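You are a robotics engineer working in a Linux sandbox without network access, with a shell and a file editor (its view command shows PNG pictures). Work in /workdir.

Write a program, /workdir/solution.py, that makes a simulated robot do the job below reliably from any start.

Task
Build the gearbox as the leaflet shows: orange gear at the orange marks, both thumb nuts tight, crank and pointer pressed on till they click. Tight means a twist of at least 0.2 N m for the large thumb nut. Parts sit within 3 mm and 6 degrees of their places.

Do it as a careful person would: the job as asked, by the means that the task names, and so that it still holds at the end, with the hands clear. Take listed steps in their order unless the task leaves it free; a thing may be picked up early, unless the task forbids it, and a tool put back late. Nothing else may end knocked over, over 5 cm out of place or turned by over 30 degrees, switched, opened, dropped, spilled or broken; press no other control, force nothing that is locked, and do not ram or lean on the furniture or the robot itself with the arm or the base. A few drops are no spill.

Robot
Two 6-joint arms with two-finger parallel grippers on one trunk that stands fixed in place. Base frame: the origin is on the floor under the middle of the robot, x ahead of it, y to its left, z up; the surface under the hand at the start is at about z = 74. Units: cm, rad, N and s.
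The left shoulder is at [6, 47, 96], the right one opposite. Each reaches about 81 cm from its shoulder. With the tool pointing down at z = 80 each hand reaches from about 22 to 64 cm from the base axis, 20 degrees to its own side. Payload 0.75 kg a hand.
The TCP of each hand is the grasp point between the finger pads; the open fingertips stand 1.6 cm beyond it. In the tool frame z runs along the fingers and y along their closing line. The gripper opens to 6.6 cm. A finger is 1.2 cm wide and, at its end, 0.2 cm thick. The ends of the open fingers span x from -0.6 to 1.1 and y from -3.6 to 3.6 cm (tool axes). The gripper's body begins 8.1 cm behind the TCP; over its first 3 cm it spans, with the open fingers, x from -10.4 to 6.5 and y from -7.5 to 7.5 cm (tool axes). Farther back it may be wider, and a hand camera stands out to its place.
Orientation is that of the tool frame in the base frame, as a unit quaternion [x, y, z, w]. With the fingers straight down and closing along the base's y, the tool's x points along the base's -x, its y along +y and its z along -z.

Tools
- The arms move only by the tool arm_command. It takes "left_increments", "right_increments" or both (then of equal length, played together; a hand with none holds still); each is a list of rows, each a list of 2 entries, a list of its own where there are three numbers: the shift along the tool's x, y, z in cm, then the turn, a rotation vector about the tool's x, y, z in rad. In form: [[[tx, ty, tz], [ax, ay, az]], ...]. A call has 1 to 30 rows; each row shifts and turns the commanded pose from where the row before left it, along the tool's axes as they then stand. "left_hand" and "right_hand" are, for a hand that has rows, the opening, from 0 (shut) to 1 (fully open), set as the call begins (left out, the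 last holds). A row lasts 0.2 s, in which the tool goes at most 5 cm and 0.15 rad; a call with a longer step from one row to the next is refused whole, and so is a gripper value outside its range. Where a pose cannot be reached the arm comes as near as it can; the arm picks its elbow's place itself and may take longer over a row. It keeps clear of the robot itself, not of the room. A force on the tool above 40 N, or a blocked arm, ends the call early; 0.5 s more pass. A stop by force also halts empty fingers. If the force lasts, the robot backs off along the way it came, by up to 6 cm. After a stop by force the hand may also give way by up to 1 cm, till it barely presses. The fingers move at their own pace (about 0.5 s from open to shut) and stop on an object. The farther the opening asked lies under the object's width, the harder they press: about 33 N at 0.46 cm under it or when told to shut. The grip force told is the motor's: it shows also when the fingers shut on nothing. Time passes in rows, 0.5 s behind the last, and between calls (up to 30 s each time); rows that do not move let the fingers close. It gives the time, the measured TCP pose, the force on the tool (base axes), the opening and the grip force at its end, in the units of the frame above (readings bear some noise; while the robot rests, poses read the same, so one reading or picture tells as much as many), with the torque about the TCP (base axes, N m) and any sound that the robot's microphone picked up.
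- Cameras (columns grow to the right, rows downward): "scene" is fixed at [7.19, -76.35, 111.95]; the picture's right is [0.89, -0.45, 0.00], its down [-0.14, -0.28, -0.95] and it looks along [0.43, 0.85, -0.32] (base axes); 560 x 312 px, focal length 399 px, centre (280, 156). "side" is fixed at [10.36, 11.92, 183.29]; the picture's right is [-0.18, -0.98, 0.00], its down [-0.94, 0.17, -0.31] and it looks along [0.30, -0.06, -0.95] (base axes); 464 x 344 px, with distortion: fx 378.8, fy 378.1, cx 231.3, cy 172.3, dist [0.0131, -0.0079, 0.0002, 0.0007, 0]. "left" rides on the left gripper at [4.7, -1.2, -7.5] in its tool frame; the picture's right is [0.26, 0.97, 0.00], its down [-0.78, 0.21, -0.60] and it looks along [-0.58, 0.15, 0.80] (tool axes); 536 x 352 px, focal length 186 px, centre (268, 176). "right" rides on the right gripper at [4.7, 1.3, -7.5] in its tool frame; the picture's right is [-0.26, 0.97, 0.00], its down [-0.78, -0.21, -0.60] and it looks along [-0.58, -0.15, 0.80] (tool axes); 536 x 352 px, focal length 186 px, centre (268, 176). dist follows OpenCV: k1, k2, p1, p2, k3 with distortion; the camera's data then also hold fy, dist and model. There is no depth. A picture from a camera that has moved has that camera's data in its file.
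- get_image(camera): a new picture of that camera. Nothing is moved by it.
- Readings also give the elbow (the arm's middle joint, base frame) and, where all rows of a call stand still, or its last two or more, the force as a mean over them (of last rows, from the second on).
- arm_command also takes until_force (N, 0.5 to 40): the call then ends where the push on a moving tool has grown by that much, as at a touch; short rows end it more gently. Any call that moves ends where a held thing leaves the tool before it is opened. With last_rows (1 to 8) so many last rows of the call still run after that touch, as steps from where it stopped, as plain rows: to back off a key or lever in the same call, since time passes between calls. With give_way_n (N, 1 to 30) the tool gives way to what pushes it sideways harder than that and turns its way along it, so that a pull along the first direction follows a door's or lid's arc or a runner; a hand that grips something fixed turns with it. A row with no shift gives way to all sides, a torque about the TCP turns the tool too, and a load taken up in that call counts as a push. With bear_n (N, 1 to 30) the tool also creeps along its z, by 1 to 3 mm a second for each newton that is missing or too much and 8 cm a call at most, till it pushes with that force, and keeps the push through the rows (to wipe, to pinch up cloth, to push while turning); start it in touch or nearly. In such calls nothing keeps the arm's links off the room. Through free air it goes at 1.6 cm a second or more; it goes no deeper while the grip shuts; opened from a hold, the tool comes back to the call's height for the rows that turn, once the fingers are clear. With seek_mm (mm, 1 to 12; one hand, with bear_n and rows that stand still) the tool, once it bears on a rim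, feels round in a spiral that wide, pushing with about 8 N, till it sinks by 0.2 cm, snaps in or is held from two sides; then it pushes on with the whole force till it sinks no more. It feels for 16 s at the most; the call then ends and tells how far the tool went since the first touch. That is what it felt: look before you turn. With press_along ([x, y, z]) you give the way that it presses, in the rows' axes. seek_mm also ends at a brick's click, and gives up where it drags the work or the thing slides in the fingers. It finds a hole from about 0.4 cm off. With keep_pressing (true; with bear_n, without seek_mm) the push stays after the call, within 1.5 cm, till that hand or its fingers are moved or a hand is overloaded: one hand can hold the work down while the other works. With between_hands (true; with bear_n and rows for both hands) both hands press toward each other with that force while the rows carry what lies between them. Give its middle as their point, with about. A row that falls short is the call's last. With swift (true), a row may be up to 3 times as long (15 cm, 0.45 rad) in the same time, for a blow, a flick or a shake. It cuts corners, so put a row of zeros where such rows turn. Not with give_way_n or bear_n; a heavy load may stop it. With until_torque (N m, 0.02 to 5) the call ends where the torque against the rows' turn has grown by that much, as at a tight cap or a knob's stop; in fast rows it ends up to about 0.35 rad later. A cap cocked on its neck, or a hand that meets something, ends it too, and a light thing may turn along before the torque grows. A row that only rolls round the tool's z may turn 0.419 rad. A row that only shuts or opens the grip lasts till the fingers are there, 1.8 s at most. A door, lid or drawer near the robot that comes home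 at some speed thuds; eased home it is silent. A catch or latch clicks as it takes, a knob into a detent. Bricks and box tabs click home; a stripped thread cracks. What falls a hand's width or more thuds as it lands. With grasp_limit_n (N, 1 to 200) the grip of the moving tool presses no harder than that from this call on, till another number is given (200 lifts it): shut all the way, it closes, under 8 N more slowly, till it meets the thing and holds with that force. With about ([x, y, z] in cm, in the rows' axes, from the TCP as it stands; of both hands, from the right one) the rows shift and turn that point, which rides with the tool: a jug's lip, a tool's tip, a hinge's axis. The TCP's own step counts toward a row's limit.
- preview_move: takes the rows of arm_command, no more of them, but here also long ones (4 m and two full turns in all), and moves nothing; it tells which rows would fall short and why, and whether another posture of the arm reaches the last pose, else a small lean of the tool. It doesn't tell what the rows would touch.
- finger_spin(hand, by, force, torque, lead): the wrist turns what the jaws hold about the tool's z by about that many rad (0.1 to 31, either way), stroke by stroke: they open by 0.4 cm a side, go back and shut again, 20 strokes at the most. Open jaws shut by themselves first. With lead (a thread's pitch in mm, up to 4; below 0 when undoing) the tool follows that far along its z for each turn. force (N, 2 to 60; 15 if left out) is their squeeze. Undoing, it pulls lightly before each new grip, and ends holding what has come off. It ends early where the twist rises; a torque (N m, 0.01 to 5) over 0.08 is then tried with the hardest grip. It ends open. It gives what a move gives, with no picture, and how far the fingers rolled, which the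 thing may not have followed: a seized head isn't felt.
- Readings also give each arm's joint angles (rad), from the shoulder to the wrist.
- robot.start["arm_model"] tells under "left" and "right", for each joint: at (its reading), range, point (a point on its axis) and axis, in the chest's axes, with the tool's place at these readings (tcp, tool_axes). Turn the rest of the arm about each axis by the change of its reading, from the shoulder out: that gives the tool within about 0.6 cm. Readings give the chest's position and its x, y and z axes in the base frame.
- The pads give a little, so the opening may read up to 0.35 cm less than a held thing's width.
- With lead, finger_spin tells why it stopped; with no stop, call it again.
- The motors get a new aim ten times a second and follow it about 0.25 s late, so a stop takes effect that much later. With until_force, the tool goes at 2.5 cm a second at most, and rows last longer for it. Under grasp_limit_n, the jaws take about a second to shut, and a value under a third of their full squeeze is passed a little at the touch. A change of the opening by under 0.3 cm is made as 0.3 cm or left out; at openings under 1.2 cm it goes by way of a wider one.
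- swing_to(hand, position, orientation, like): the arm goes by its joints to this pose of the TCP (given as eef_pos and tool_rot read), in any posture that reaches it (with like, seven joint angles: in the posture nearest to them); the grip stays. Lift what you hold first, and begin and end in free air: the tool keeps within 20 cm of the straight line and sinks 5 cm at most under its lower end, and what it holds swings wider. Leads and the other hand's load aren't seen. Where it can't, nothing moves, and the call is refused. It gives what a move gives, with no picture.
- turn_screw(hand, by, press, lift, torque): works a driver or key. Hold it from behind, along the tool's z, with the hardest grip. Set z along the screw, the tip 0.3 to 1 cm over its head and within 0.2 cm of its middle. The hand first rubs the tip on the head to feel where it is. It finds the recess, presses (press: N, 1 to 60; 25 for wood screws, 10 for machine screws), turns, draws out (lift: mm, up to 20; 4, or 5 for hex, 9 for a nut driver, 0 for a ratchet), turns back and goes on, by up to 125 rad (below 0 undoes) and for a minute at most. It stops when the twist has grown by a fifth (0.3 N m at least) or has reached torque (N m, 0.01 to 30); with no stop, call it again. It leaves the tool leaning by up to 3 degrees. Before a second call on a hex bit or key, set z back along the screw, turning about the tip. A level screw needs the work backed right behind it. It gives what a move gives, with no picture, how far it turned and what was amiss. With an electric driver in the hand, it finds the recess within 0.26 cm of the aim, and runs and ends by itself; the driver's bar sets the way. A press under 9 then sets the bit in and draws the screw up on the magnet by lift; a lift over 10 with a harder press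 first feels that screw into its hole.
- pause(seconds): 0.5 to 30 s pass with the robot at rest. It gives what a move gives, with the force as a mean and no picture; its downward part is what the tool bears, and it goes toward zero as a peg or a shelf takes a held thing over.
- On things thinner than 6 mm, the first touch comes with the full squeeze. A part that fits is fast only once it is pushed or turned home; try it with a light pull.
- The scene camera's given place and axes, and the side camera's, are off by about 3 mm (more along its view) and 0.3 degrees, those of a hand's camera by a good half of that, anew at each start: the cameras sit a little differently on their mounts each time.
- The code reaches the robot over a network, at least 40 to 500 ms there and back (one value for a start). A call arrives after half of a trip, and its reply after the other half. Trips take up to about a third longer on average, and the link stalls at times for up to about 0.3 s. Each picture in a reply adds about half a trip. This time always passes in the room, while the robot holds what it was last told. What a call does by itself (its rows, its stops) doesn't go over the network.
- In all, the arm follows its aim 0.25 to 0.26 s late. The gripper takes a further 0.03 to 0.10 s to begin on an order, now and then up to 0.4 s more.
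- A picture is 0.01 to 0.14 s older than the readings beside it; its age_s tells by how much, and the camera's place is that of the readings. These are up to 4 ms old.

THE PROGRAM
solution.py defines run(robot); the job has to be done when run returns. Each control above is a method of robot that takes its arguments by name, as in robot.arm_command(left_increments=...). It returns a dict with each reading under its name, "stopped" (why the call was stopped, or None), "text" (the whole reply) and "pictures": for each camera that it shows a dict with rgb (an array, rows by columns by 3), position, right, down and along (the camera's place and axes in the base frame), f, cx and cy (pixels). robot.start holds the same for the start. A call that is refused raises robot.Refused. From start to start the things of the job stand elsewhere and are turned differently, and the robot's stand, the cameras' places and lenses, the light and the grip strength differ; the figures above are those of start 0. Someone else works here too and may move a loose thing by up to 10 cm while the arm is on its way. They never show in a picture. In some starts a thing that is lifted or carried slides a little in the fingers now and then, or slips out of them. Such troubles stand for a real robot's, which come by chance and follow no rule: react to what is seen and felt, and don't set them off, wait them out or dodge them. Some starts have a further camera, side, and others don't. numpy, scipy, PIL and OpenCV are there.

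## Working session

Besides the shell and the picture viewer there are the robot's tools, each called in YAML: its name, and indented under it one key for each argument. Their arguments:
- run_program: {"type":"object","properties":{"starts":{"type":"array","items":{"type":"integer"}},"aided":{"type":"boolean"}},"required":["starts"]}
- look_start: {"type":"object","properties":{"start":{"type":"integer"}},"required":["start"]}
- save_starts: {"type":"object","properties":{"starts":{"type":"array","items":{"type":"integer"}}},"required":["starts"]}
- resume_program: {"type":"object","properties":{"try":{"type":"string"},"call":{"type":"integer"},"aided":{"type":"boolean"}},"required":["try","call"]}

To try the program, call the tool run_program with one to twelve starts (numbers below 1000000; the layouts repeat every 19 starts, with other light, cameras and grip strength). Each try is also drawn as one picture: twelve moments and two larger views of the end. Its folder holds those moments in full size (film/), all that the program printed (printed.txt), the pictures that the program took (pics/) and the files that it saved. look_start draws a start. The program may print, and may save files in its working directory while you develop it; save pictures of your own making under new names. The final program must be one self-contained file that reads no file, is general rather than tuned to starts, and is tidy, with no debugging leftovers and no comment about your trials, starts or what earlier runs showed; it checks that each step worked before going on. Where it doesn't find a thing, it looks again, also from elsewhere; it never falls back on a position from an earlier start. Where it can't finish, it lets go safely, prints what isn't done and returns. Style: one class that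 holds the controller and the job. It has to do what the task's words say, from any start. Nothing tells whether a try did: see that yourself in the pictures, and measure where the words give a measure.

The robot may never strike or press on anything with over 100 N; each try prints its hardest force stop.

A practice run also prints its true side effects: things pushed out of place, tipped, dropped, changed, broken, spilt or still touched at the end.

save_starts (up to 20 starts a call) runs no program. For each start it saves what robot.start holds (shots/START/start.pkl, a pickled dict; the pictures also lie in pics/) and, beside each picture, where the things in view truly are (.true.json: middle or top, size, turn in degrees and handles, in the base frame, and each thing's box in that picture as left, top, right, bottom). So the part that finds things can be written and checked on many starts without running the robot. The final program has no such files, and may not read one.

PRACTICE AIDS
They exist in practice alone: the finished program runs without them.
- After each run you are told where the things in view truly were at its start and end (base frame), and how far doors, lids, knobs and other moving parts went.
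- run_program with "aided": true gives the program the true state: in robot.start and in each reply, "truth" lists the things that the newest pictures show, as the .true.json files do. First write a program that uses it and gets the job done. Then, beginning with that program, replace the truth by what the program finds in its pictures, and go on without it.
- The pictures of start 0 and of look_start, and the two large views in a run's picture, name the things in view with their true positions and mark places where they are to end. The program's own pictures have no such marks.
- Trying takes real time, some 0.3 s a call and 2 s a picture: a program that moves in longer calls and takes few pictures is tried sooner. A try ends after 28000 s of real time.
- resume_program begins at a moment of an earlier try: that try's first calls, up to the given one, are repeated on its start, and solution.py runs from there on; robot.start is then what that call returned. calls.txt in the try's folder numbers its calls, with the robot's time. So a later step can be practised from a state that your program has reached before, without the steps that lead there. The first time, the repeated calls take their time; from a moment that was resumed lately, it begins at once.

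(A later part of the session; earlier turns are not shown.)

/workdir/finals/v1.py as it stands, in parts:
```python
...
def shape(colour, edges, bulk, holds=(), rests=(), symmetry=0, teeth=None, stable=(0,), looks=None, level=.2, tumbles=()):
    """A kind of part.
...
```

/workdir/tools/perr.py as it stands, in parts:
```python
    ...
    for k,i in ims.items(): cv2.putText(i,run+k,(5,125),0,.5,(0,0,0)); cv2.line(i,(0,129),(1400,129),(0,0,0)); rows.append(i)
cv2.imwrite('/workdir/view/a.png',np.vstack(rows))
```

run_program:
  starts: [200,201,202,203,204,205,206,207,208,209,210,211]

```text
start 200: the program ran to its end; ended at 2051 s after 1203 calls; force stops 0; side effects: none; picture: runs/044_start200/film.png
truly, at the start (base frame, cm): gearbox base middle [44.8, 14.1, 79.0], turned -83.0 degrees; orange gear shaft middle [60.9, 50.9, 78.6], turned 21.0 degrees; blue gear shaft middle [69.3, 46.1, 77.8], turned -61.0 degrees; yellow gear shaft middle [34.6, 46.7, 77.8], turned -68.0 degrees; green gear shaft middle [32.2, 56.6, 78.6], turned 143.0 degrees; red-sealed bearing middle [48.8, -3.4, 75.3], turned -87.0 degrees; red-sealed bearing middle [49.0, -8.3, 75.3], turned -87.0 degrees; red-sealed bearing middle [49.2, -13.3, 75.3], turned -87.0 degrees; red-sealed bearing middle [49.5, -18.3, 75.3], turned -87.0 degrees; red-sealed bearing middle [42.6, -3.6, 75.3], turned -87.0 degrees; red-sealed bearing middle [42.8, -8.6, 75.3], turned -87.0 degrees; red-sealed bearing middle [43.1, -13.6, 75.3], turned -87.0 degrees; red-sealed bearing middle [43.3, -18.6, 75.3], turned -87.0 degrees; bearing bridge middle [55.5, -13.0, 75.8], turned -87.0 degrees; pillar sleeve middle [33.5, 19.3, 76.5], turned -11.0 degrees; pillar sleeve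 middle [54.0, 15.2, 76.5], turned 14.0 degrees
truly, at the end (base frame, cm): gearbox base middle [43.3, 14.7, 79.0], turned -82.0 degrees; orange gear shaft middle [42.4, 20.7, 79.6], turned -12.0 degrees; blue gear shaft middle [43.0, 16.7, 78.8], turned -98.0 degrees; yellow gear shaft middle [43.6, 12.7, 78.8], turned -108.0 degrees; green gear shaft middle [44.1, 8.8, 79.6], turned 78.0 degrees; red-sealed bearing middle [43.0, 16.7, 76.0], turned -10.0 degrees; red-sealed bearing middle [44.1, 8.7, 76.0], turned -123.0 degrees; red-sealed bearing middle [43.0, 16.7, 82.0], turned 8.0 degrees; red-sealed bearing middle [44.1, 8.8, 82.0], turned -10.0 degrees; red-sealed bearing middle [42.4, 20.7, 76.0], turned 11.0 degrees; red-sealed bearing middle [43.6, 12.7, 76.0], turned -45.0 degrees; red-sealed bearing middle [42.3, 20.6, 82.0], turned -22.0 degrees; red-sealed bearing middle [43.5, 12.7, 82.0], turned 17.0 degrees; bearing bridge middle [43.2, 14.7, 81.6], turned -82.0 degrees; pillar sleeve middle [41.8, 24.8, 78.6], turned -2.0 degrees; pillar sleeve middle [44.8, 4.6, 78.6], turned -23.0 degrees
Setback: the bearing slipped out of the fingers; trying again.
Setback: the thumb nut is not where it was; trying again.
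The gearbox is built.

start 201: the program ran to its end; ended at 1103 s after 482 calls; force stops 0; side effects: none; picture: runs/044_start201/film.png
truly, at the start (base frame, cm): gearbox base middle [53.9, 9.4, 79.0], turned -105.0 degrees; orange gear shaft middle [55.9, 55.4, 78.6], turned 139.0 degrees; blue gear shaft middle [58.4, 31.7, 78.2], turned 176.0 degrees; yellow gear shaft middle [44.2, 58.9, 77.8], turned 17.0 degrees; green gear shaft middle [39.1, 29.0, 78.6], turned 130.0 degrees; red-sealed bearing middle [54.0, -8.5, 75.3], turned -90.0 degrees; red-sealed bearing middle [54.0, -13.5, 75.3], turned -90.0 degrees; red-sealed bearing middle [54.0, -18.5, 75.3], turned -90.0 degrees; red-sealed bearing middle [54.0, -23.5, 75.3], turned -90.0 degrees; red-sealed bearing middle [47.8, -8.5, 75.3], turned -90.0 degrees; red-sealed bearing middle [47.8, -13.5, 75.3], turned -90.0 degrees; red-sealed bearing middle [47.8, -18.5, 75.3], turned -90.0 degrees; red-sealed bearing middle [47.8, -23.5, 75.3], turned -90.0 degrees; bearing bridge middle [60.3, -18.5, 75.8], turned -90.0 degrees; pillar sleeve middle [40.1, 20.5, 76.5], turned 83.0 degrees; pillar sleeve middle [41.5, 7.4, 76.5], turned -7.0 degrees
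truly, at the end (base frame, cm): gearbox base middle [53.9, 9.4, 79.0], turned -105.0 degrees; orange gear shaft middle [55.9, 55.4, 78.6], turned 139.0 degrees; blue gear shaft middle [58.4, 31.7, 78.2], turned 176.0 degrees; yellow gear shaft middle [44.2, 58.9, 77.8], turned 17.0 degrees; green gear shaft middle [39.1, 29.0, 78.6], turned 130.0 degrees; red-sealed bearing middle [55.4, 15.2, 76.0], turned 11.0 degrees; red-sealed bearing middle [36.9, 2.5, 74.4], turned -90.0 degrees; red-sealed bearing middle [54.9, -18.3, 75.3], turned -92.0 degrees; red-sealed bearing middle [54.6, -23.4, 75.3], turned -92.0 degrees; red-sealed bearing middle [31.7, -3.7, 74.4], turned 97.0 degrees; red-sealed bearing middle [48.9, -13.0, 75.3], turned -92.0 degrees; red-sealed bearing middle [48.7, -18.1, 75.3], turned -91.0 degrees; red-sealed bearing middle [48.5, -23.1, 75.3], turned -92.0 degrees; bearing bridge middle [61.0, -18.6, 75.8], turned -92.0 degrees; pillar sleeve middle [40.1, 20.5, 76.5], turned 83.0 degrees; pillar sleeve middle [41.5, 7.4, 76.5], turned -7.0 degrees
Setback: the fingers missed the bearing; trying again.
Setback: the bearing is not where it was; trying again.
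Setback: the fingers missed the bearing; trying again.
Setback: the fingers missed the bearing; trying again.
Setback: the fingers missed the bearing; trying again.
Setback: the fingers missed the bearing; trying again.
Setback: the fingers missed the bearing; trying again.
Setback: the fingers missed the bearing; trying again.
Setback: the bearing slipped out of the fingers; trying again.
Stopped: the bearing could not be fitted. Still to be fitted: bearing, bearing, bearing, orange gear, blue gear, yellow gear, green gear, sleeve, sleeve, bridge, bearing, bearing, bearing, bearing, thumb nut, thumb nut, pointer, crank.

start 202: the program ran to its end; ended at 2679 s after 1543 calls; force stops 0; side effects: none; picture: runs/044_start202/film.png
truly, at the start (base frame, cm): gearbox base middle [52.0, 5.0, 79.0], turned -90.0 degrees; orange gear shaft middle [68.6, 33.4, 78.6], turned 12.0 degrees; blue gear shaft middle [62.3, 14.6, 77.8], turned 53.0 degrees; yellow gear shaft middle [54.9, 27.2, 78.2], turned 92.0 degrees; green gear shaft middle [36.5, 25.6, 78.6], turned -31.0 degrees; red-sealed bearing middle [55.3, -13.8, 75.3], turned -93.0 degrees; red-sealed bearing middle [55.1, -18.8, 75.3], turned -93.0 degrees; red-sealed bearing middle [54.8, -23.8, 75.3], turned -93.0 degrees; red-sealed bearing middle [54.5, -28.8, 75.3], turned -93.0 degrees; red-sealed bearing middle [49.2, -13.5, 75.3], turned -93.0 degrees; red-sealed bearing middle [48.9, -18.5, 75.3], turned -93.0 degrees; red-sealed bearing middle [48.6, -23.5, 75.3], turned -93.0 degrees; red-sealed bearing middle [48.3, -28.5, 75.3], turned -93.0 degrees; bearing bridge middle [61.1, -24.2, 75.8], turned -93.0 degrees; pillar sleeve middle [36.0, 10.3, 76.5], turned -104.0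 degrees; pillar sleeve middle [50.9, 53.1, 76.5], turned -132.0 degrees
truly, at the end (base frame, cm): gearbox base middle [51.3, 5.5, 79.0], turned -88.0 degrees; orange gear shaft middle [51.1, 11.5, 79.6], turned -81.0 degrees; blue gear shaft middle [51.2, 7.5, 78.8], turned 24.0 degrees; yellow gear shaft middle [51.3, 3.5, 78.8], turned 55.0 degrees; green gear shaft middle [51.4, -0.5, 79.7], turned 12.0 degrees; red-sealed bearing middle [51.1, 11.5, 76.0], turned -12.0 degrees; red-sealed bearing middle [51.5, -0.5, 76.0], turned -46.0 degrees; red-sealed bearing middle [51.2, 7.5, 82.0], turned -10.0 degrees; red-sealed bearing middle [51.4, -0.5, 82.1], turned -84.0 degrees; red-sealed bearing middle [51.2, 7.5, 76.0], turned -34.0 degrees; red-sealed bearing middle [51.3, 3.5, 76.0], turned -23.0 degrees; red-sealed bearing middle [51.1, 11.5, 82.0], turned -45.0 degrees; red-sealed bearing middle [51.3, 3.5, 82.0], turned -154.0 degrees; bearing bridge middle [51.3, 5.5, 81.6], turned -88.0 degrees; pillar sleeve middle [51.0, 15.7, 78.6], turned -99.0 degrees; pillar sleeve middle [51.6, -4.7, 78.6], turned 144.0 degrees
Setback: the blue gear is not where it was; trying again.
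The gearbox is built.

start 203: the program ran to its end; ended at 1804 s after 1054 calls; force stops 0; side effects: none; picture: runs/044_start203/film.png
truly, at the start (base frame, cm): gearbox base middle [43.8, -5.6, 79.0], turned -83.0 degrees; orange gear shaft middle [49.9, 27.5, 79.0], turned 162.0 degrees; blue gear shaft middle [27.9, 31.0, 77.8], turned 91.0 degrees; yellow gear shaft middle [48.7, 42.0, 77.8], turned 123.0 degrees; green gear shaft middle [32.2, 42.4, 78.6], turned 154.0 degrees; red-sealed bearing middle [46.4, -24.5, 75.3], turned -100.0 degrees; red-sealed bearing middle [45.5, -29.5, 75.3], turned -100.0 degrees; red-sealed bearing middle [44.6, -34.4, 75.3], turned -100.0 degrees; red-sealed bearing middle [43.7, -39.3, 75.3], turned -100.0 degrees; red-sealed bearing middle [40.3, -23.4, 75.3], turned -100.0 degrees; red-sealed bearing middle [39.4, -28.4, 75.3], turned -100.0 degrees; red-sealed bearing middle [38.5, -33.3, 75.3], turned -100.0 degrees; red-sealed bearing middle [37.6, -38.2, 75.3], turned -100.0 degrees; bearing bridge middle [50.8, -35.5, 75.8], turned -100.0 degrees; pillar sleeve middle [22.3, 22.2, 76.5], turned 88.0 degrees; pillar sleeve middle [30.1, 20.1, 76.5], turned -60.0 degrees
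truly, at the end (base frame, cm): gearbox base middle [43.8, -5.7, 79.0], turned -82.0 degrees; orange gear shaft middle [43.0, 0.2, 79.7], turned 162.0 degrees; blue gear shaft middle [43.5, -3.7, 78.9], turned 117.0 degrees; yellow gear shaft middle [44.0, -7.7, 78.9], turned 40.0 degrees; green gear shaft middle [44.5, -11.6, 79.8], turned 24.0 degrees; red-sealed bearing middle [43.5, -3.7, 76.0], turned -119.0 degrees; red-sealed bearing middle [44.5, -11.6, 76.1], turned 166.0 degrees; red-sealed bearing middle [43.5, -3.7, 82.0], turned -102.0 degrees; red-sealed bearing middle [44.0, -7.7, 82.0], turned 148.0 degrees; red-sealed bearing middle [43.0, 0.2, 76.0], turned -97.0 degrees; red-sealed bearing middle [44.0, -7.7, 76.0], turned -139.0 degrees; red-sealed bearing middle [43.0, 0.2, 82.1], turned 153.0 degrees; red-sealed bearing middle [44.6, -13.3, 82.5], turned -141.0 degrees; bearing bridge middle [43.7, -5.7, 81.6], turned -82.0 degrees; pillar sleeve middle [45.1, -15.8, 78.6], turned 4.0 degrees; pillar sleeve middle [42.4, 4.4, 78.6], turned -67.0 degrees
Setback: the bridge slipped out of the fingers; trying again.
Setback: the bearing is not where it was; trying again.
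Setback: the bearing slipped out of the fingers; trying again.
Stopped: no bearing was found. Still to be fitted: bearing, thumb nut, thumb nut, pointer, crank.

start 204: the program ran to its end; ended at 2011 s after 1111 calls; force stops 0; side effects: none; picture: runs/044_start204/film.png
truly, at the start (base frame, cm): gearbox base middle [44.6, 3.6, 79.0], turned -87.0 degrees; orange gear shaft middle [41.7, 23.2, 79.0], turned 36.0 degrees; blue gear shaft middle [52.5, 32.5, 78.2], turned 34.0 degrees; yellow gear shaft middle [28.6, 35.2, 77.8], turned -146.0 degrees; green gear shaft middle [44.9, 51.3, 78.6], turned -15.0 degrees; red-sealed bearing middle [45.4, -14.2, 75.3], turned -90.0 degrees; red-sealed bearing middle [45.4, -19.2, 75.3], turned -90.0 degrees; red-sealed bearing middle [45.4, -24.2, 75.3], turned -90.0 degrees; red-sealed bearing middle [45.4, -29.2, 75.3], turned -90.0 degrees; red-sealed bearing middle [39.2, -14.2, 75.3], turned -90.0 degrees; red-sealed bearing middle [39.2, -19.2, 75.3], turned -90.0 degrees; red-sealed bearing middle [39.2, -24.2, 75.3], turned -90.0 degrees; red-sealed bearing middle [39.2, -29.2, 75.3], turned -90.0 degrees; bearing bridge middle [51.7, -24.2, 75.8], turned -90.0 degrees; pillar sleeve middle [28.9, 2.5, 76.5], turned -16.0 degrees; pillar sleeve middle [57.0, 39.7, 76.5], turned 91.0 degrees
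truly, at the end (base frame, cm): gearbox base middle [44.3, 3.5, 79.0], turned -86.0 degrees; orange gear shaft middle [43.9, 9.5, 79.7], turned 18.0 degrees; blue gear shaft middle [44.2, 5.5, 78.8], turned 15.0 degrees; yellow gear shaft middle [44.5, 1.5, 78.8], turned 147.0 degrees; green gear shaft middle [44.7, -2.5, 79.6], turned -110.0 degrees; red-sealed bearing middle [43.9, 9.5, 76.0], turned -107.0 degrees; red-sealed bearing middle [44.5, 1.5, 76.0], turned -121.0 degrees; red-sealed bearing middle [43.9, 9.5, 82.0], turned -7.0 degrees; red-sealed bearing middle [44.5, 1.5, 82.0], turned -123.0 degrees; red-sealed bearing middle [44.2, 5.5, 76.0], turned -36.0 degrees; red-sealed bearing middle [44.8, -2.5, 76.0], turned 143.0 degrees; red-sealed bearing middle [44.2, 5.5, 82.0], turned 175.0 degrees; red-sealed bearing middle [44.7, -2.5, 82.0], turned -61.0 degrees; bearing bridge middle [44.3, 3.5, 81.6], turned -86.0 degrees; pillar sleeve middle [43.6, 13.7, 78.6], turned 3.0 degrees; pillar sleeve middle [45.0, -6.7, 78.6], turned -177.0 degrees
Setback: the bearing slipped out of the fingers; trying again.
Setback: the bearing slipped out of the fingers; trying again.
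Setback: the sleeve slipped out of the fingers; trying again.
The gearbox is built.

start 205: the program ran to its end; ended at 2495 s after 1408 calls; force stops 0; side effects: none; picture: runs/044_start205/film.png
truly, at the start (base frame, cm): gearbox base middle [49.0, 3.7, 79.0], turned -95.0 degrees; orange gear shaft middle [68.1, 45.7, 78.6], turned 47.0 degrees; blue gear shaft middle [33.5, 0.4, 77.8], turned -43.0 degrees; yellow gear shaft middle [58.0, 53.4, 77.8], turned -59.0 degrees; green gear shaft middle [63.9, 33.7, 78.6], turned -120.0 degrees; red-sealed bearing middle [49.0, -13.5, 75.3], turned -90.0 degrees; red-sealed bearing middle [49.0, -18.5, 75.3], turned -90.0 degrees; red-sealed bearing middle [49.0, -23.5, 75.3], turned -90.0 degrees; red-sealed bearing middle [49.0, -28.5, 75.3], turned -90.0 degrees; red-sealed bearing middle [42.8, -13.5, 75.3], turned -90.0 degrees; red-sealed bearing middle [42.8, -18.5, 75.3], turned -90.0 degrees; red-sealed bearing middle [42.8, -23.5, 75.3], turned -90.0 degrees; red-sealed bearing middle [42.8, -28.5, 75.3], turned -90.0 degrees; bearing bridge middle [55.3, -23.5, 75.8], turned -90.0 degrees; pillar sleeve middle [34.7, 9.0, 76.5], turned 105.0 degrees; pillar sleeve middle [40.1, 43.0, 76.9], turned -161.0 degrees
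truly, at the end (base frame, cm): gearbox base middle [48.5, 3.5, 79.0], turned -96.0 degrees; orange gear shaft middle [49.1, 9.4, 79.6], turned 29.0 degrees; blue gear shaft middle [48.7, 5.5, 78.8], turned -21.0 degrees; yellow gear shaft middle [48.3, 1.5, 78.9], turned -129.0 degrees; green gear shaft middle [47.9, -2.5, 79.7], turned -165.0 degrees; red-sealed bearing middle [49.1, 9.4, 76.0], turned -74.0 degrees; red-sealed bearing middle [48.3, 1.5, 76.0], turned -160.0 degrees; red-sealed bearing middle [48.7, 5.5, 82.0], turned 18.0 degrees; red-sealed bearing middle [48.3, 1.5, 82.1], turned -101.0 degrees; red-sealed bearing middle [48.7, 5.5, 76.0], turned -28.0 degrees; red-sealed bearing middle [47.9, -2.5, 76.0], turned 118.0 degrees; red-sealed bearing middle [49.2, 9.4, 82.0], turned 1.0 degrees; red-sealed bearing middle [47.9, -2.5, 82.0], turned -114.0 degrees; bearing bridge middle [48.5, 3.5, 81.6], turned -96.0 degrees; pillar sleeve middle [49.6, 13.6, 78.6], turned 84.0 degrees; pillar sleeve middle [47.4, -6.7, 78.6], turned 164.0 degrees
Setback: the bearing is not where it was; trying again.
Setback: the bearing is not where it was; trying again.
Setback: the thumb nut did not go over its stud; trying again.
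The gearbox is built.

start 206: the program ran to its end; ended at 2558 s after 1355 calls; force stops 0; side effects: none; picture: runs/044_start206/film.png
truly, at the start (base frame, cm): gearbox base middle [47.2, 10.9, 79.0], turned -88.0 degrees; orange gear shaft middle [39.5, 54.7, 78.6], turned 49.0 degrees; blue gear shaft middle [32.0, 7.6, 77.8], turned 114.0 degrees; yellow gear shaft middle [67.3, 44.7, 77.8], turned -50.0 degrees; green gear shaft middle [57.5, 36.8, 79.0], turned -112.0 degrees; red-sealed bearing middle [49.9, -8.9, 75.3], turned -87.0 degrees; red-sealed bearing middle [50.1, -13.9, 75.3], turned -87.0 degrees; red-sealed bearing middle [50.4, -18.9, 75.3], turned -87.0 degrees; red-sealed bearing middle [50.7, -23.9, 75.3], turned -87.0 degrees; red-sealed bearing middle [43.7, -9.3, 75.3], turned -87.0 degrees; red-sealed bearing middle [44.0, -14.3, 75.3], turned -87.0 degrees; red-sealed bearing middle [44.2, -19.3, 75.3], turned -87.0 degrees; red-sealed bearing middle [44.5, -24.3, 75.3], turned -87.0 degrees; bearing bridge middle [56.7, -18.6, 75.8], turned -87.0 degrees; pillar sleeve middle [35.6, 39.3, 76.5], turned -48.0 degrees; pillar sleeve middle [50.8, 31.0, 76.9], turned 124.0 degrees
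truly, at the end (base frame, cm): gearbox base middle [46.4, 10.9, 79.0], turned -91.0 degrees; orange gear shaft middle [46.5, 16.9, 79.6], turned 81.0 degrees; blue gear shaft middle [46.4, 12.9, 78.8], turned 94.0 degrees; yellow gear shaft middle [46.4, 8.9, 78.8], turned -78.0 degrees; green gear shaft middle [46.3, 4.9, 79.6], turned -146.0 degrees; red-sealed bearing middle [46.5, 16.9, 76.0], turned 90.0 degrees; red-sealed bearing middle [46.4, 8.9, 76.0], turned -11.0 degrees; red-sealed bearing middle [46.5, 16.9, 82.0], turned -10.0 degrees; red-sealed bearing middle [46.4, 8.9, 82.0], turned -28.0 degrees; red-sealed bearing middle [46.4, 12.9, 76.0], turned -41.0 degrees; red-sealed bearing middle [46.3, 4.9, 76.0], turned -84.0 degrees; red-sealed bearing middle [46.4, 12.9, 82.0], turned 3.0 degrees; red-sealed bearing middle [46.3, 4.9, 82.0], turned -117.0 degrees; bearing bridge middle [46.4, 10.9, 81.6], turned -91.0 degrees; pillar sleeve middle [46.3, 0.7, 78.6], turned -169.0 degrees; pillar sleeve middle [46.5, 21.1, 78.6], turned 111.0 degrees
Setback: the bearing slipped out of the fingers; trying again.
Setback: the bearing slipped out of the fingers; trying again.
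Setback: the bearing slipped out of the fingers; trying again.
Setback: the bearing is not where it was; trying again.
Setback: the thumb nut is not where it was; trying again.
The gearbox is built.

start 207: the program ran to its end; ended at 2232 s after 1323 calls; force stops 0; side effects: none; picture: runs/044_start207/film.png
truly, at the start (base frame, cm): gearbox base middle [49.0, 4.5, 79.0], turned -98.0 degrees; orange gear shaft middle [35.1, 12.6, 78.6], turned 132.0 degrees; blue gear shaft middle [52.1, 39.9, 78.2], turned 77.0 degrees; yellow gear shaft middle [47.3, 56.0, 77.8], turned 152.0 degrees; green gear shaft middle [31.2, 3.5, 78.6], turned -69.0 degrees; red-sealed bearing middle [49.2, -13.1, 75.3], turned -91.0 degrees; red-sealed bearing middle [49.1, -18.1, 75.3], turned -91.0 degrees; red-sealed bearing middle [49.1, -23.1, 75.3], turned -91.0 degrees; red-sealed bearing middle [49.0, -28.1, 75.3], turned -91.0 degrees; red-sealed bearing middle [43.0, -13.0, 75.3], turned -91.0 degrees; red-sealed bearing middle [42.9, -18.0, 75.3], turned -91.0 degrees; red-sealed bearing middle [42.9, -23.0, 75.3], turned -91.0 degrees; red-sealed bearing middle [42.8, -28.0, 75.3], turned -91.0 degrees; bearing bridge middle [55.4, -23.1, 75.8], turned -91.0 degrees; pillar sleeve middle [45.5, 43.0, 76.9], turned 69.0 degrees; pillar sleeve middle [40.2, 43.0, 76.9], turned -31.0 degrees
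truly, at the end (base frame, cm): gearbox base middle [48.6, 4.5, 79.0], turned -100.0 degrees; orange gear shaft middle [49.7, 10.4, 79.6], turned 139.0 degrees; blue gear shaft middle [49.0, 6.4, 78.8], turned 51.0 degrees; yellow gear shaft middle [48.3, 2.5, 78.8], turned 94.0 degrees; green gear shaft middle [47.5, -1.5, 79.6], turned -76.0 degrees; red-sealed bearing middle [49.7, 10.3, 76.0], turned 44.0 degrees; red-sealed bearing middle [48.3, 2.5, 76.0], turned -75.0 degrees; red-sealed bearing middle [49.7, 10.4, 82.0], turned -19.0 degrees; red-sealed bearing middle [48.3, 2.5, 82.0], turned -12.0 degrees; red-sealed bearing middle [49.0, 6.4, 76.0], turned 12.0 degrees; red-sealed bearing middle [47.5, -1.5, 76.0], turned -61.0 degrees; red-sealed bearing middle [49.0, 6.4, 82.0], turned 5.0 degrees; red-sealed bearing middle [47.5, -1.5, 82.0], turned -30.0 degrees; bearing bridge middle [48.6, 4.5, 81.6], turned -100.0 degrees; pillar sleeve middle [50.5, 14.5, 78.6], turned 27.0 degrees; pillar sleeve middle [46.8, -5.6, 78.6], turned -72.0 degrees
The gearbox is built.

start 208: the program ran to its end; ended at 1962 s after 1154 calls; force stops 0; side effects: none; picture: runs/044_start208/film.png
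truly, at the start (base frame, cm): gearbox base middle [49.0, 1.0, 79.0], turned -91.0 degrees; orange gear shaft middle [57.0, 20.4, 79.0], turned -75.0 degrees; blue gear shaft middle [29.9, 46.7, 77.8], turned -11.0 degrees; yellow gear shaft middle [64.7, 34.7, 77.8], turned 177.0 degrees; green gear shaft middle [32.6, 28.5, 78.6], turned -13.0 degrees; red-sealed bearing middle [49.8, -18.2, 75.3], turned -94.0 degrees; red-sealed bearing middle [49.5, -23.2, 75.3], turned -94.0 degrees; red-sealed bearing middle [49.2, -28.2, 75.3], turned -94.0 degrees; red-sealed bearing middle [48.9, -33.2, 75.3], turned -94.0 degrees; red-sealed bearing middle [43.6, -17.8, 75.3], turned -94.0 degrees; red-sealed bearing middle [43.3, -22.8, 75.3], turned -94.0 degrees; red-sealed bearing middle [43.0, -27.8, 75.3], turned -94.0 degrees; red-sealed bearing middle [42.7, -32.8, 75.3], turned -94.0 degrees; bearing bridge middle [55.5, -28.6, 75.8], turned -94.0 degrees; pillar sleeve middle [60.0, 49.3, 76.5], turned 179.0 degrees; pillar sleeve middle [52.9, 22.0, 76.9], turned -155.0 degrees
truly, at the end (base frame, cm): gearbox base middle [48.4, 0.9, 79.0], turned -92.0 degrees; orange gear shaft middle [48.7, 6.9, 79.7], turned -121.0 degrees; blue gear shaft middle [48.5, 2.9, 78.8], turned -128.0 degrees; yellow gear shaft middle [48.3, -1.1, 78.8], turned 134.0 degrees; green gear shaft middle [48.2, -5.1, 79.7], turned -79.0 degrees; red-sealed bearing middle [48.7, 6.9, 76.0], turned -117.0 degrees; red-sealed bearing middle [48.3, -1.1, 76.0], turned -147.0 degrees; red-sealed bearing middle [48.7, 6.9, 82.0], turned -10.0 degrees; red-sealed bearing middle [48.3, -1.1, 82.0], turned -106.0 degrees; red-sealed bearing middle [48.5, 2.9, 76.0], turned -164.0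 degrees; red-sealed bearing middle [48.2, -5.1, 76.0], turned 140.0 degrees; red-sealed bearing middle [48.5, 2.9, 82.0], turned 180.0 degrees; red-sealed bearing middle [48.2, -5.1, 82.0], turned -101.0 degrees; bearing bridge middle [48.4, 0.9, 81.6], turned -92.0 degrees; pillar sleeve middle [48.0, -9.3, 78.6], turned 132.0 degrees; pillar sleeve middle [48.9, 11.1, 78.6], turned -169.0 degrees
The gearbox is built.

start 209: the program ran to its end; ended at 1880 s after 1123 calls; force stops 0; side effects: none; picture: runs/044_start209/film.png
truly, at the start (base frame, cm): gearbox base middle [43.4, 4.3, 79.0], turned -82.0 degrees; orange gear shaft middle [53.8, 17.0, 78.6], turned -172.0 degrees; blue gear shaft middle [28.2, 33.2, 77.8], turned 149.0 degrees; yellow gear shaft middle [67.5, 39.3, 77.8], turned -1.0 degrees; green gear shaft middle [47.7, 30.5, 77.4], turned -33.0 degrees; red-sealed bearing middle [45.3, -13.8, 75.3], turned -94.0 degrees; red-sealed bearing middle [44.9, -18.8, 75.3], turned -94.0 degrees; red-sealed bearing middle [44.6, -23.7, 75.3], turned -94.0 degrees; red-sealed bearing middle [44.2, -28.7, 75.3], turned -94.0 degrees; red-sealed bearing middle [39.1, -13.3, 75.3], turned -94.0 degrees; red-sealed bearing middle [38.8, -18.3, 75.3], turned -94.0 degrees; red-sealed bearing middle [38.4, -23.3, 75.3], turned -94.0 degrees; red-sealed bearing middle [38.1, -28.3, 75.3], turned -94.0 degrees; bearing bridge middle [50.9, -24.2, 75.8], turned -94.0 degrees; pillar sleeve middle [24.8, 46.7, 76.5], turned 6.0 degrees; pillar sleeve middle [48.1, 36.1, 76.9], turned 104.0 degrees
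truly, at the end (base frame, cm): gearbox base middle [43.3, 4.4, 79.0], turned -80.0 degrees; orange gear shaft middle [42.3, 10.3, 79.7], turned 179.0 degrees; blue gear shaft middle [42.9, 6.4, 78.8], turned 128.0 degrees; yellow gear shaft middle [43.6, 2.4, 78.8], turned -46.0 degrees; green gear shaft middle [44.3, -1.5, 79.7], turned 165.0 degrees; red-sealed bearing middle [42.9, 6.4, 76.0], turned -121.0 degrees; red-sealed bearing middle [43.6, 2.4, 76.0], turned -108.0 degrees; red-sealed bearing middle [42.9, 6.4, 82.0], turned -162.0 degrees; red-sealed bearing middle [43.6, 2.4, 82.0], turned -44.0 degrees; red-sealed bearing middle [42.3, 10.4, 76.0], turned -118.0 degrees; red-sealed bearing middle [44.3, -1.5, 76.0], turned 143.0 degrees; red-sealed bearing middle [42.3, 10.3, 82.0], turned -20.0 degrees; red-sealed bearing middle [44.3, -1.5, 82.0], turned -114.0 degrees; bearing bridge middle [43.3, 4.4, 81.6], turned -81.0 degrees; pillar sleeve middle [45.0, -5.6, 78.6], turned 121.0 degrees; pillar sleeve middle [41.6, 14.5, 78.6], turned 66.0 degrees
The gearbox is built.

start 210: the program ran to its end; ended at 1973 s after 1199 calls; force stops 0; side effects: none; picture: runs/044_start210/film.png
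truly, at the start (base frame, cm): gearbox base middle [46.0, 6.3, 79.0], turned -82.0 degrees; orange gear shaft middle [61.0, 43.3, 78.6], turned -111.0 degrees; blue gear shaft middle [39.5, 27.3, 78.2], turned -11.0 degrees; yellow gear shaft middle [39.3, 46.4, 77.8], turned 96.0 degrees; green gear shaft middle [63.9, 34.1, 78.6], turned 0.0 degrees; red-sealed bearing middle [44.5, -14.3, 75.3], turned -85.0 degrees; red-sealed bearing middle [44.9, -19.3, 75.3], turned -85.0 degrees; red-sealed bearing middle [45.3, -24.3, 75.3], turned -85.0 degrees; red-sealed bearing middle [45.7, -29.3, 75.3], turned -85.0 degrees; red-sealed bearing middle [38.3, -14.8, 75.3], turned -85.0 degrees; red-sealed bearing middle [38.7, -19.8, 75.3], turned -85.0 degrees; red-sealed bearing middle [39.1, -24.8, 75.3], turned -85.0 degrees; red-sealed bearing middle [39.5, -29.8, 75.3], turned -85.0 degrees; bearing bridge middle [51.6, -23.8, 75.8], turned -85.0 degrees; pillar sleeve middle [28.8, 25.2, 76.5], turned 21.0 degrees; pillar sleeve middle [35.3, 9.0, 76.5], turned 74.0 degrees
truly, at the end (base frame, cm): gearbox base middle [46.0, 6.2, 79.0], turned -82.0 degrees; orange gear shaft middle [45.2, 12.1, 79.7], turned -98.0 degrees; blue gear shaft middle [45.8, 8.2, 78.8], turned -41.0 degrees; yellow gear shaft middle [46.3, 4.3, 78.8], turned 79.0 degrees; green gear shaft middle [46.9, 0.3, 79.7], turned -23.0 degrees; red-sealed bearing middle [45.2, 12.1, 76.0], turned 77.0 degrees; red-sealed bearing middle [46.3, 4.3, 76.0], turned -50.0 degrees; red-sealed bearing middle [45.2, 12.2, 82.0], turned 11.0 degrees; red-sealed bearing middle [46.3, 4.3, 82.0], turned -30.0 degrees; red-sealed bearing middle [45.8, 8.2, 76.0], turned -6.0 degrees; red-sealed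 bearing middle [46.9, 0.3, 76.0], turned -77.0 degrees; red-sealed bearing middle [45.8, 8.2, 82.0], turned 5.0 degrees; red-sealed bearing middle [46.9, 0.3, 82.0], turned 14.0 degrees; bearing bridge middle [46.0, 6.2, 81.6], turned -82.0 degrees; pillar sleeve middle [47.5, -3.9, 78.6], turned 12.0 degrees; pillar sleeve middle [44.6, 16.3, 78.6], turned 84.0 degrees
The gearbox is built.

start 211: the program ran to its end; ended at 1776 s after 1088 calls; force stops 0; side effects: none; picture: runs/044_start211/film.png
truly, at the start (base frame, cm): gearbox base middle [48.1, -0.3, 79.0], turned -86.0 degrees; orange gear shaft middle [42.7, 35.1, 79.0], turned -158.0 degrees; blue gear shaft middle [49.1, 17.7, 78.2], turned -76.0 degrees; yellow gear shaft middle [30.9, 25.4, 77.8], turned -157.0 degrees; green gear shaft middle [65.0, 30.5, 78.6], turned 58.0 degrees; red-sealed bearing middle [49.5, -18.7, 75.3], turned -86.0 degrees; red-sealed bearing middle [49.9, -23.7, 75.3], turned -86.0 degrees; red-sealed bearing middle [50.2, -28.7, 75.3], turned -86.0 degrees; red-sealed bearing middle [50.6, -33.7, 75.3], turned -86.0 degrees; red-sealed bearing middle [43.4, -19.1, 75.3], turned -86.0 degrees; red-sealed bearing middle [43.7, -24.1, 75.3], turned -86.0 degrees; red-sealed bearing middle [44.0, -29.1, 75.3], turned -86.0 degrees; red-sealed bearing middle [44.4, -34.1, 75.3], turned -86.0 degrees; bearing bridge middle [56.5, -28.3, 75.8], turned -86.0 degrees; pillar sleeve middle [56.1, 9.8, 76.5], turned -129.0 degrees; pillar sleeve middle [49.5, 35.0, 76.9], turned 76.0 degrees
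truly, at the end (base frame, cm): gearbox base middle [48.2, -0.4, 79.0], turned -87.0 degrees; orange gear shaft middle [47.9, 5.6, 79.7], turned -152.0 degrees; blue gear shaft middle [48.1, 1.5, 78.8], turned -91.0 degrees; yellow gear shaft middle [48.3, -2.4, 78.8], turned 125.0 degrees; green gear shaft middle [48.5, -6.4, 79.6], turned 15.0 degrees; red-sealed bearing middle [47.9, 5.6, 76.0], turned -106.0 degrees; red-sealed bearing middle [48.3, -2.4, 76.0], turned -96.0 degrees; red-sealed bearing middle [47.9, 5.6, 82.0], turned -3.0 degrees; red-sealed bearing middle [48.3, -2.4, 82.0], turned -127.0 degrees; red-sealed bearing middle [48.1, 1.6, 76.0], turned -127.0 degrees; red-sealed bearing middle [48.5, -6.4, 76.0], turned 153.0 degrees; red-sealed bearing middle [48.1, 1.6, 82.0], turned -153.0 degrees; red-sealed bearing middle [48.5, -6.4, 82.0], turned -81.0 degrees; bearing bridge middle [48.2, -0.4, 81.6], turned -87.0 degrees; pillar sleeve middle [47.7, 9.7, 78.6], turned -111.0 degrees; pillar sleeve middle [48.7, -10.6, 78.6], turned 46.0 degrees
Setback: the bearing slipped out of the fingers; trying again.
The gearbox is built.
```

```bash
cd /workdir/runs; ls 044_start200 044_start200/film; ls 044_start200/pics | wc -l; ls 044_start200/pics | tail -4; python -c "
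from PIL import Image
print(Image.open('044_start200/film.png').size)
import glob
for f in sorted(glob.glob('044_start200/film/*')): print(f, Image.open(f).size)"; cmp /workdir/solution.py /workdir/finals/v1.py && echo same
```

```text
044_start200:
calls.txt
film
film.png
pics
printed.txt
solution.py

044_start200/film:
00_0s.png
01_49s.png
02_104s.png
03_183s.png
04_312s.png
05_488s.png
06_757s.png
07_937s.png
08_1155s.png
09_1421s.png
10_1750s.png
11_2051s.png
796
991_left.json
991_left.png
996_left.json
996_left.png
(1280, 1000)
044_start200/film/00_0s.png (640, 400)
044_start200/film/01_49s.png (640, 400)
044_start200/film/02_104s.png (640, 400)
044_start200/film/03_183s.png (640, 400)
044_start200/film/04_312s.png (640, 400)
044_start200/film/05_488s.png (640, 400)
044_start200/film/06_757s.png (640, 400)
044_start200/film/07_937s.png (640, 400)
044_start200/film/08_1155s.png (640, 400)
044_start200/film/09_1421s.png (640, 400)
044_start200/film/10_1750s.png (640, 400)
044_start200/film/11_2051s.png (640, 400)
same
```

View /workdir/runs/044_start200/film.png

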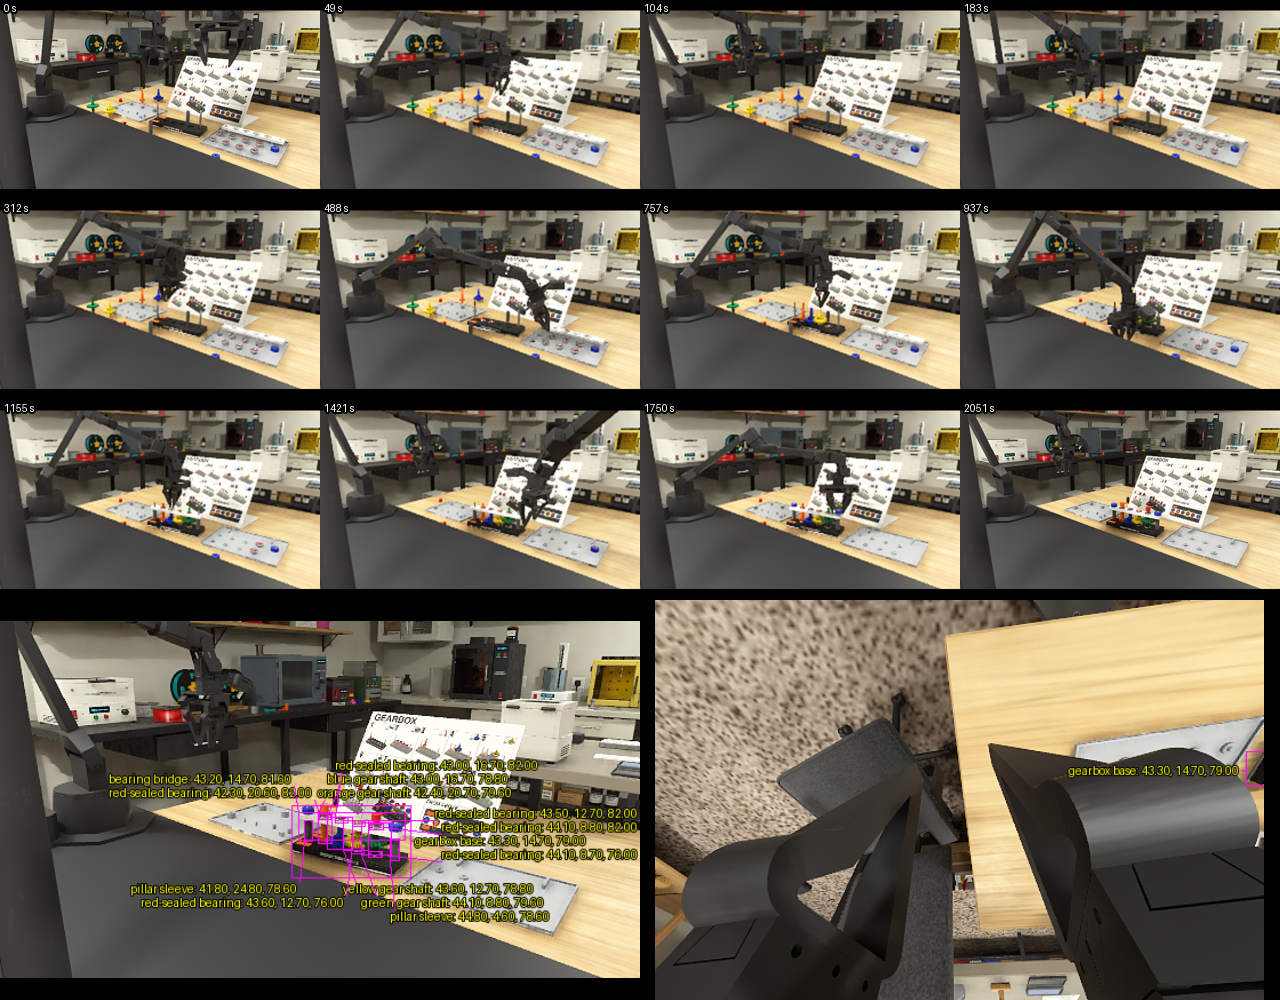

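```bash
cd /workdir/tools; cat > ends.py <<'E'
import sys,glob,os,re,cv2,numpy as np
run=sys.argv[1]; tiles=[]
for d in sorted(glob.glob(f'/workdir/runs/{run}_start*')):
    if len(sys.argv)>2 and d.split('start')[1] not in sys.argv[2:]: continue
    P=sorted(glob.glob(d+'/pics/*.png'),key=lambda f:int(os.path.basename(f).split('_')[0]))
    P=[p for p in P if 'left' in p or 'right' in p]
    a=cv2.imread(P[-1])[:240,110:430]
    f=cv2.imread(sorted(glob.glob(d+'/film/*'))[-1])
    hsv=cv2.cvtColor(f,cv2.COLOR_BGR2HSV)
    f=cv2.resize(f[165:285,270:480],(315,240*315//420),interpolation=cv2.INTER_CUBIC)
    f=cv2.copyMakeBorder(f,0,240-f.shape[0],0,5,cv2.BORDER_CONSTANT)
    t=np.hstack([a,f]); cv2.putText(t,d.split('start')[1],(325,230),0,.8,(0,255,255),2); tiles.append(t)
while len(tiles)%2: tiles.append(0*tiles[0])
cv2.imwrite('/workdir/view/a.png',np.vstack([np.hstack(tiles[i:i+2]) for i in range(0,len(tiles),2)]))
E
python ends.py 044 200 202 204 205 206 207 208 209 210 211; tail -3 ../runs/044_start200/calls.txt
```

```text
1201 2048.8 s arm_command
1202 2049.6 s swing_to
1203 2051.0 s arm_command
```

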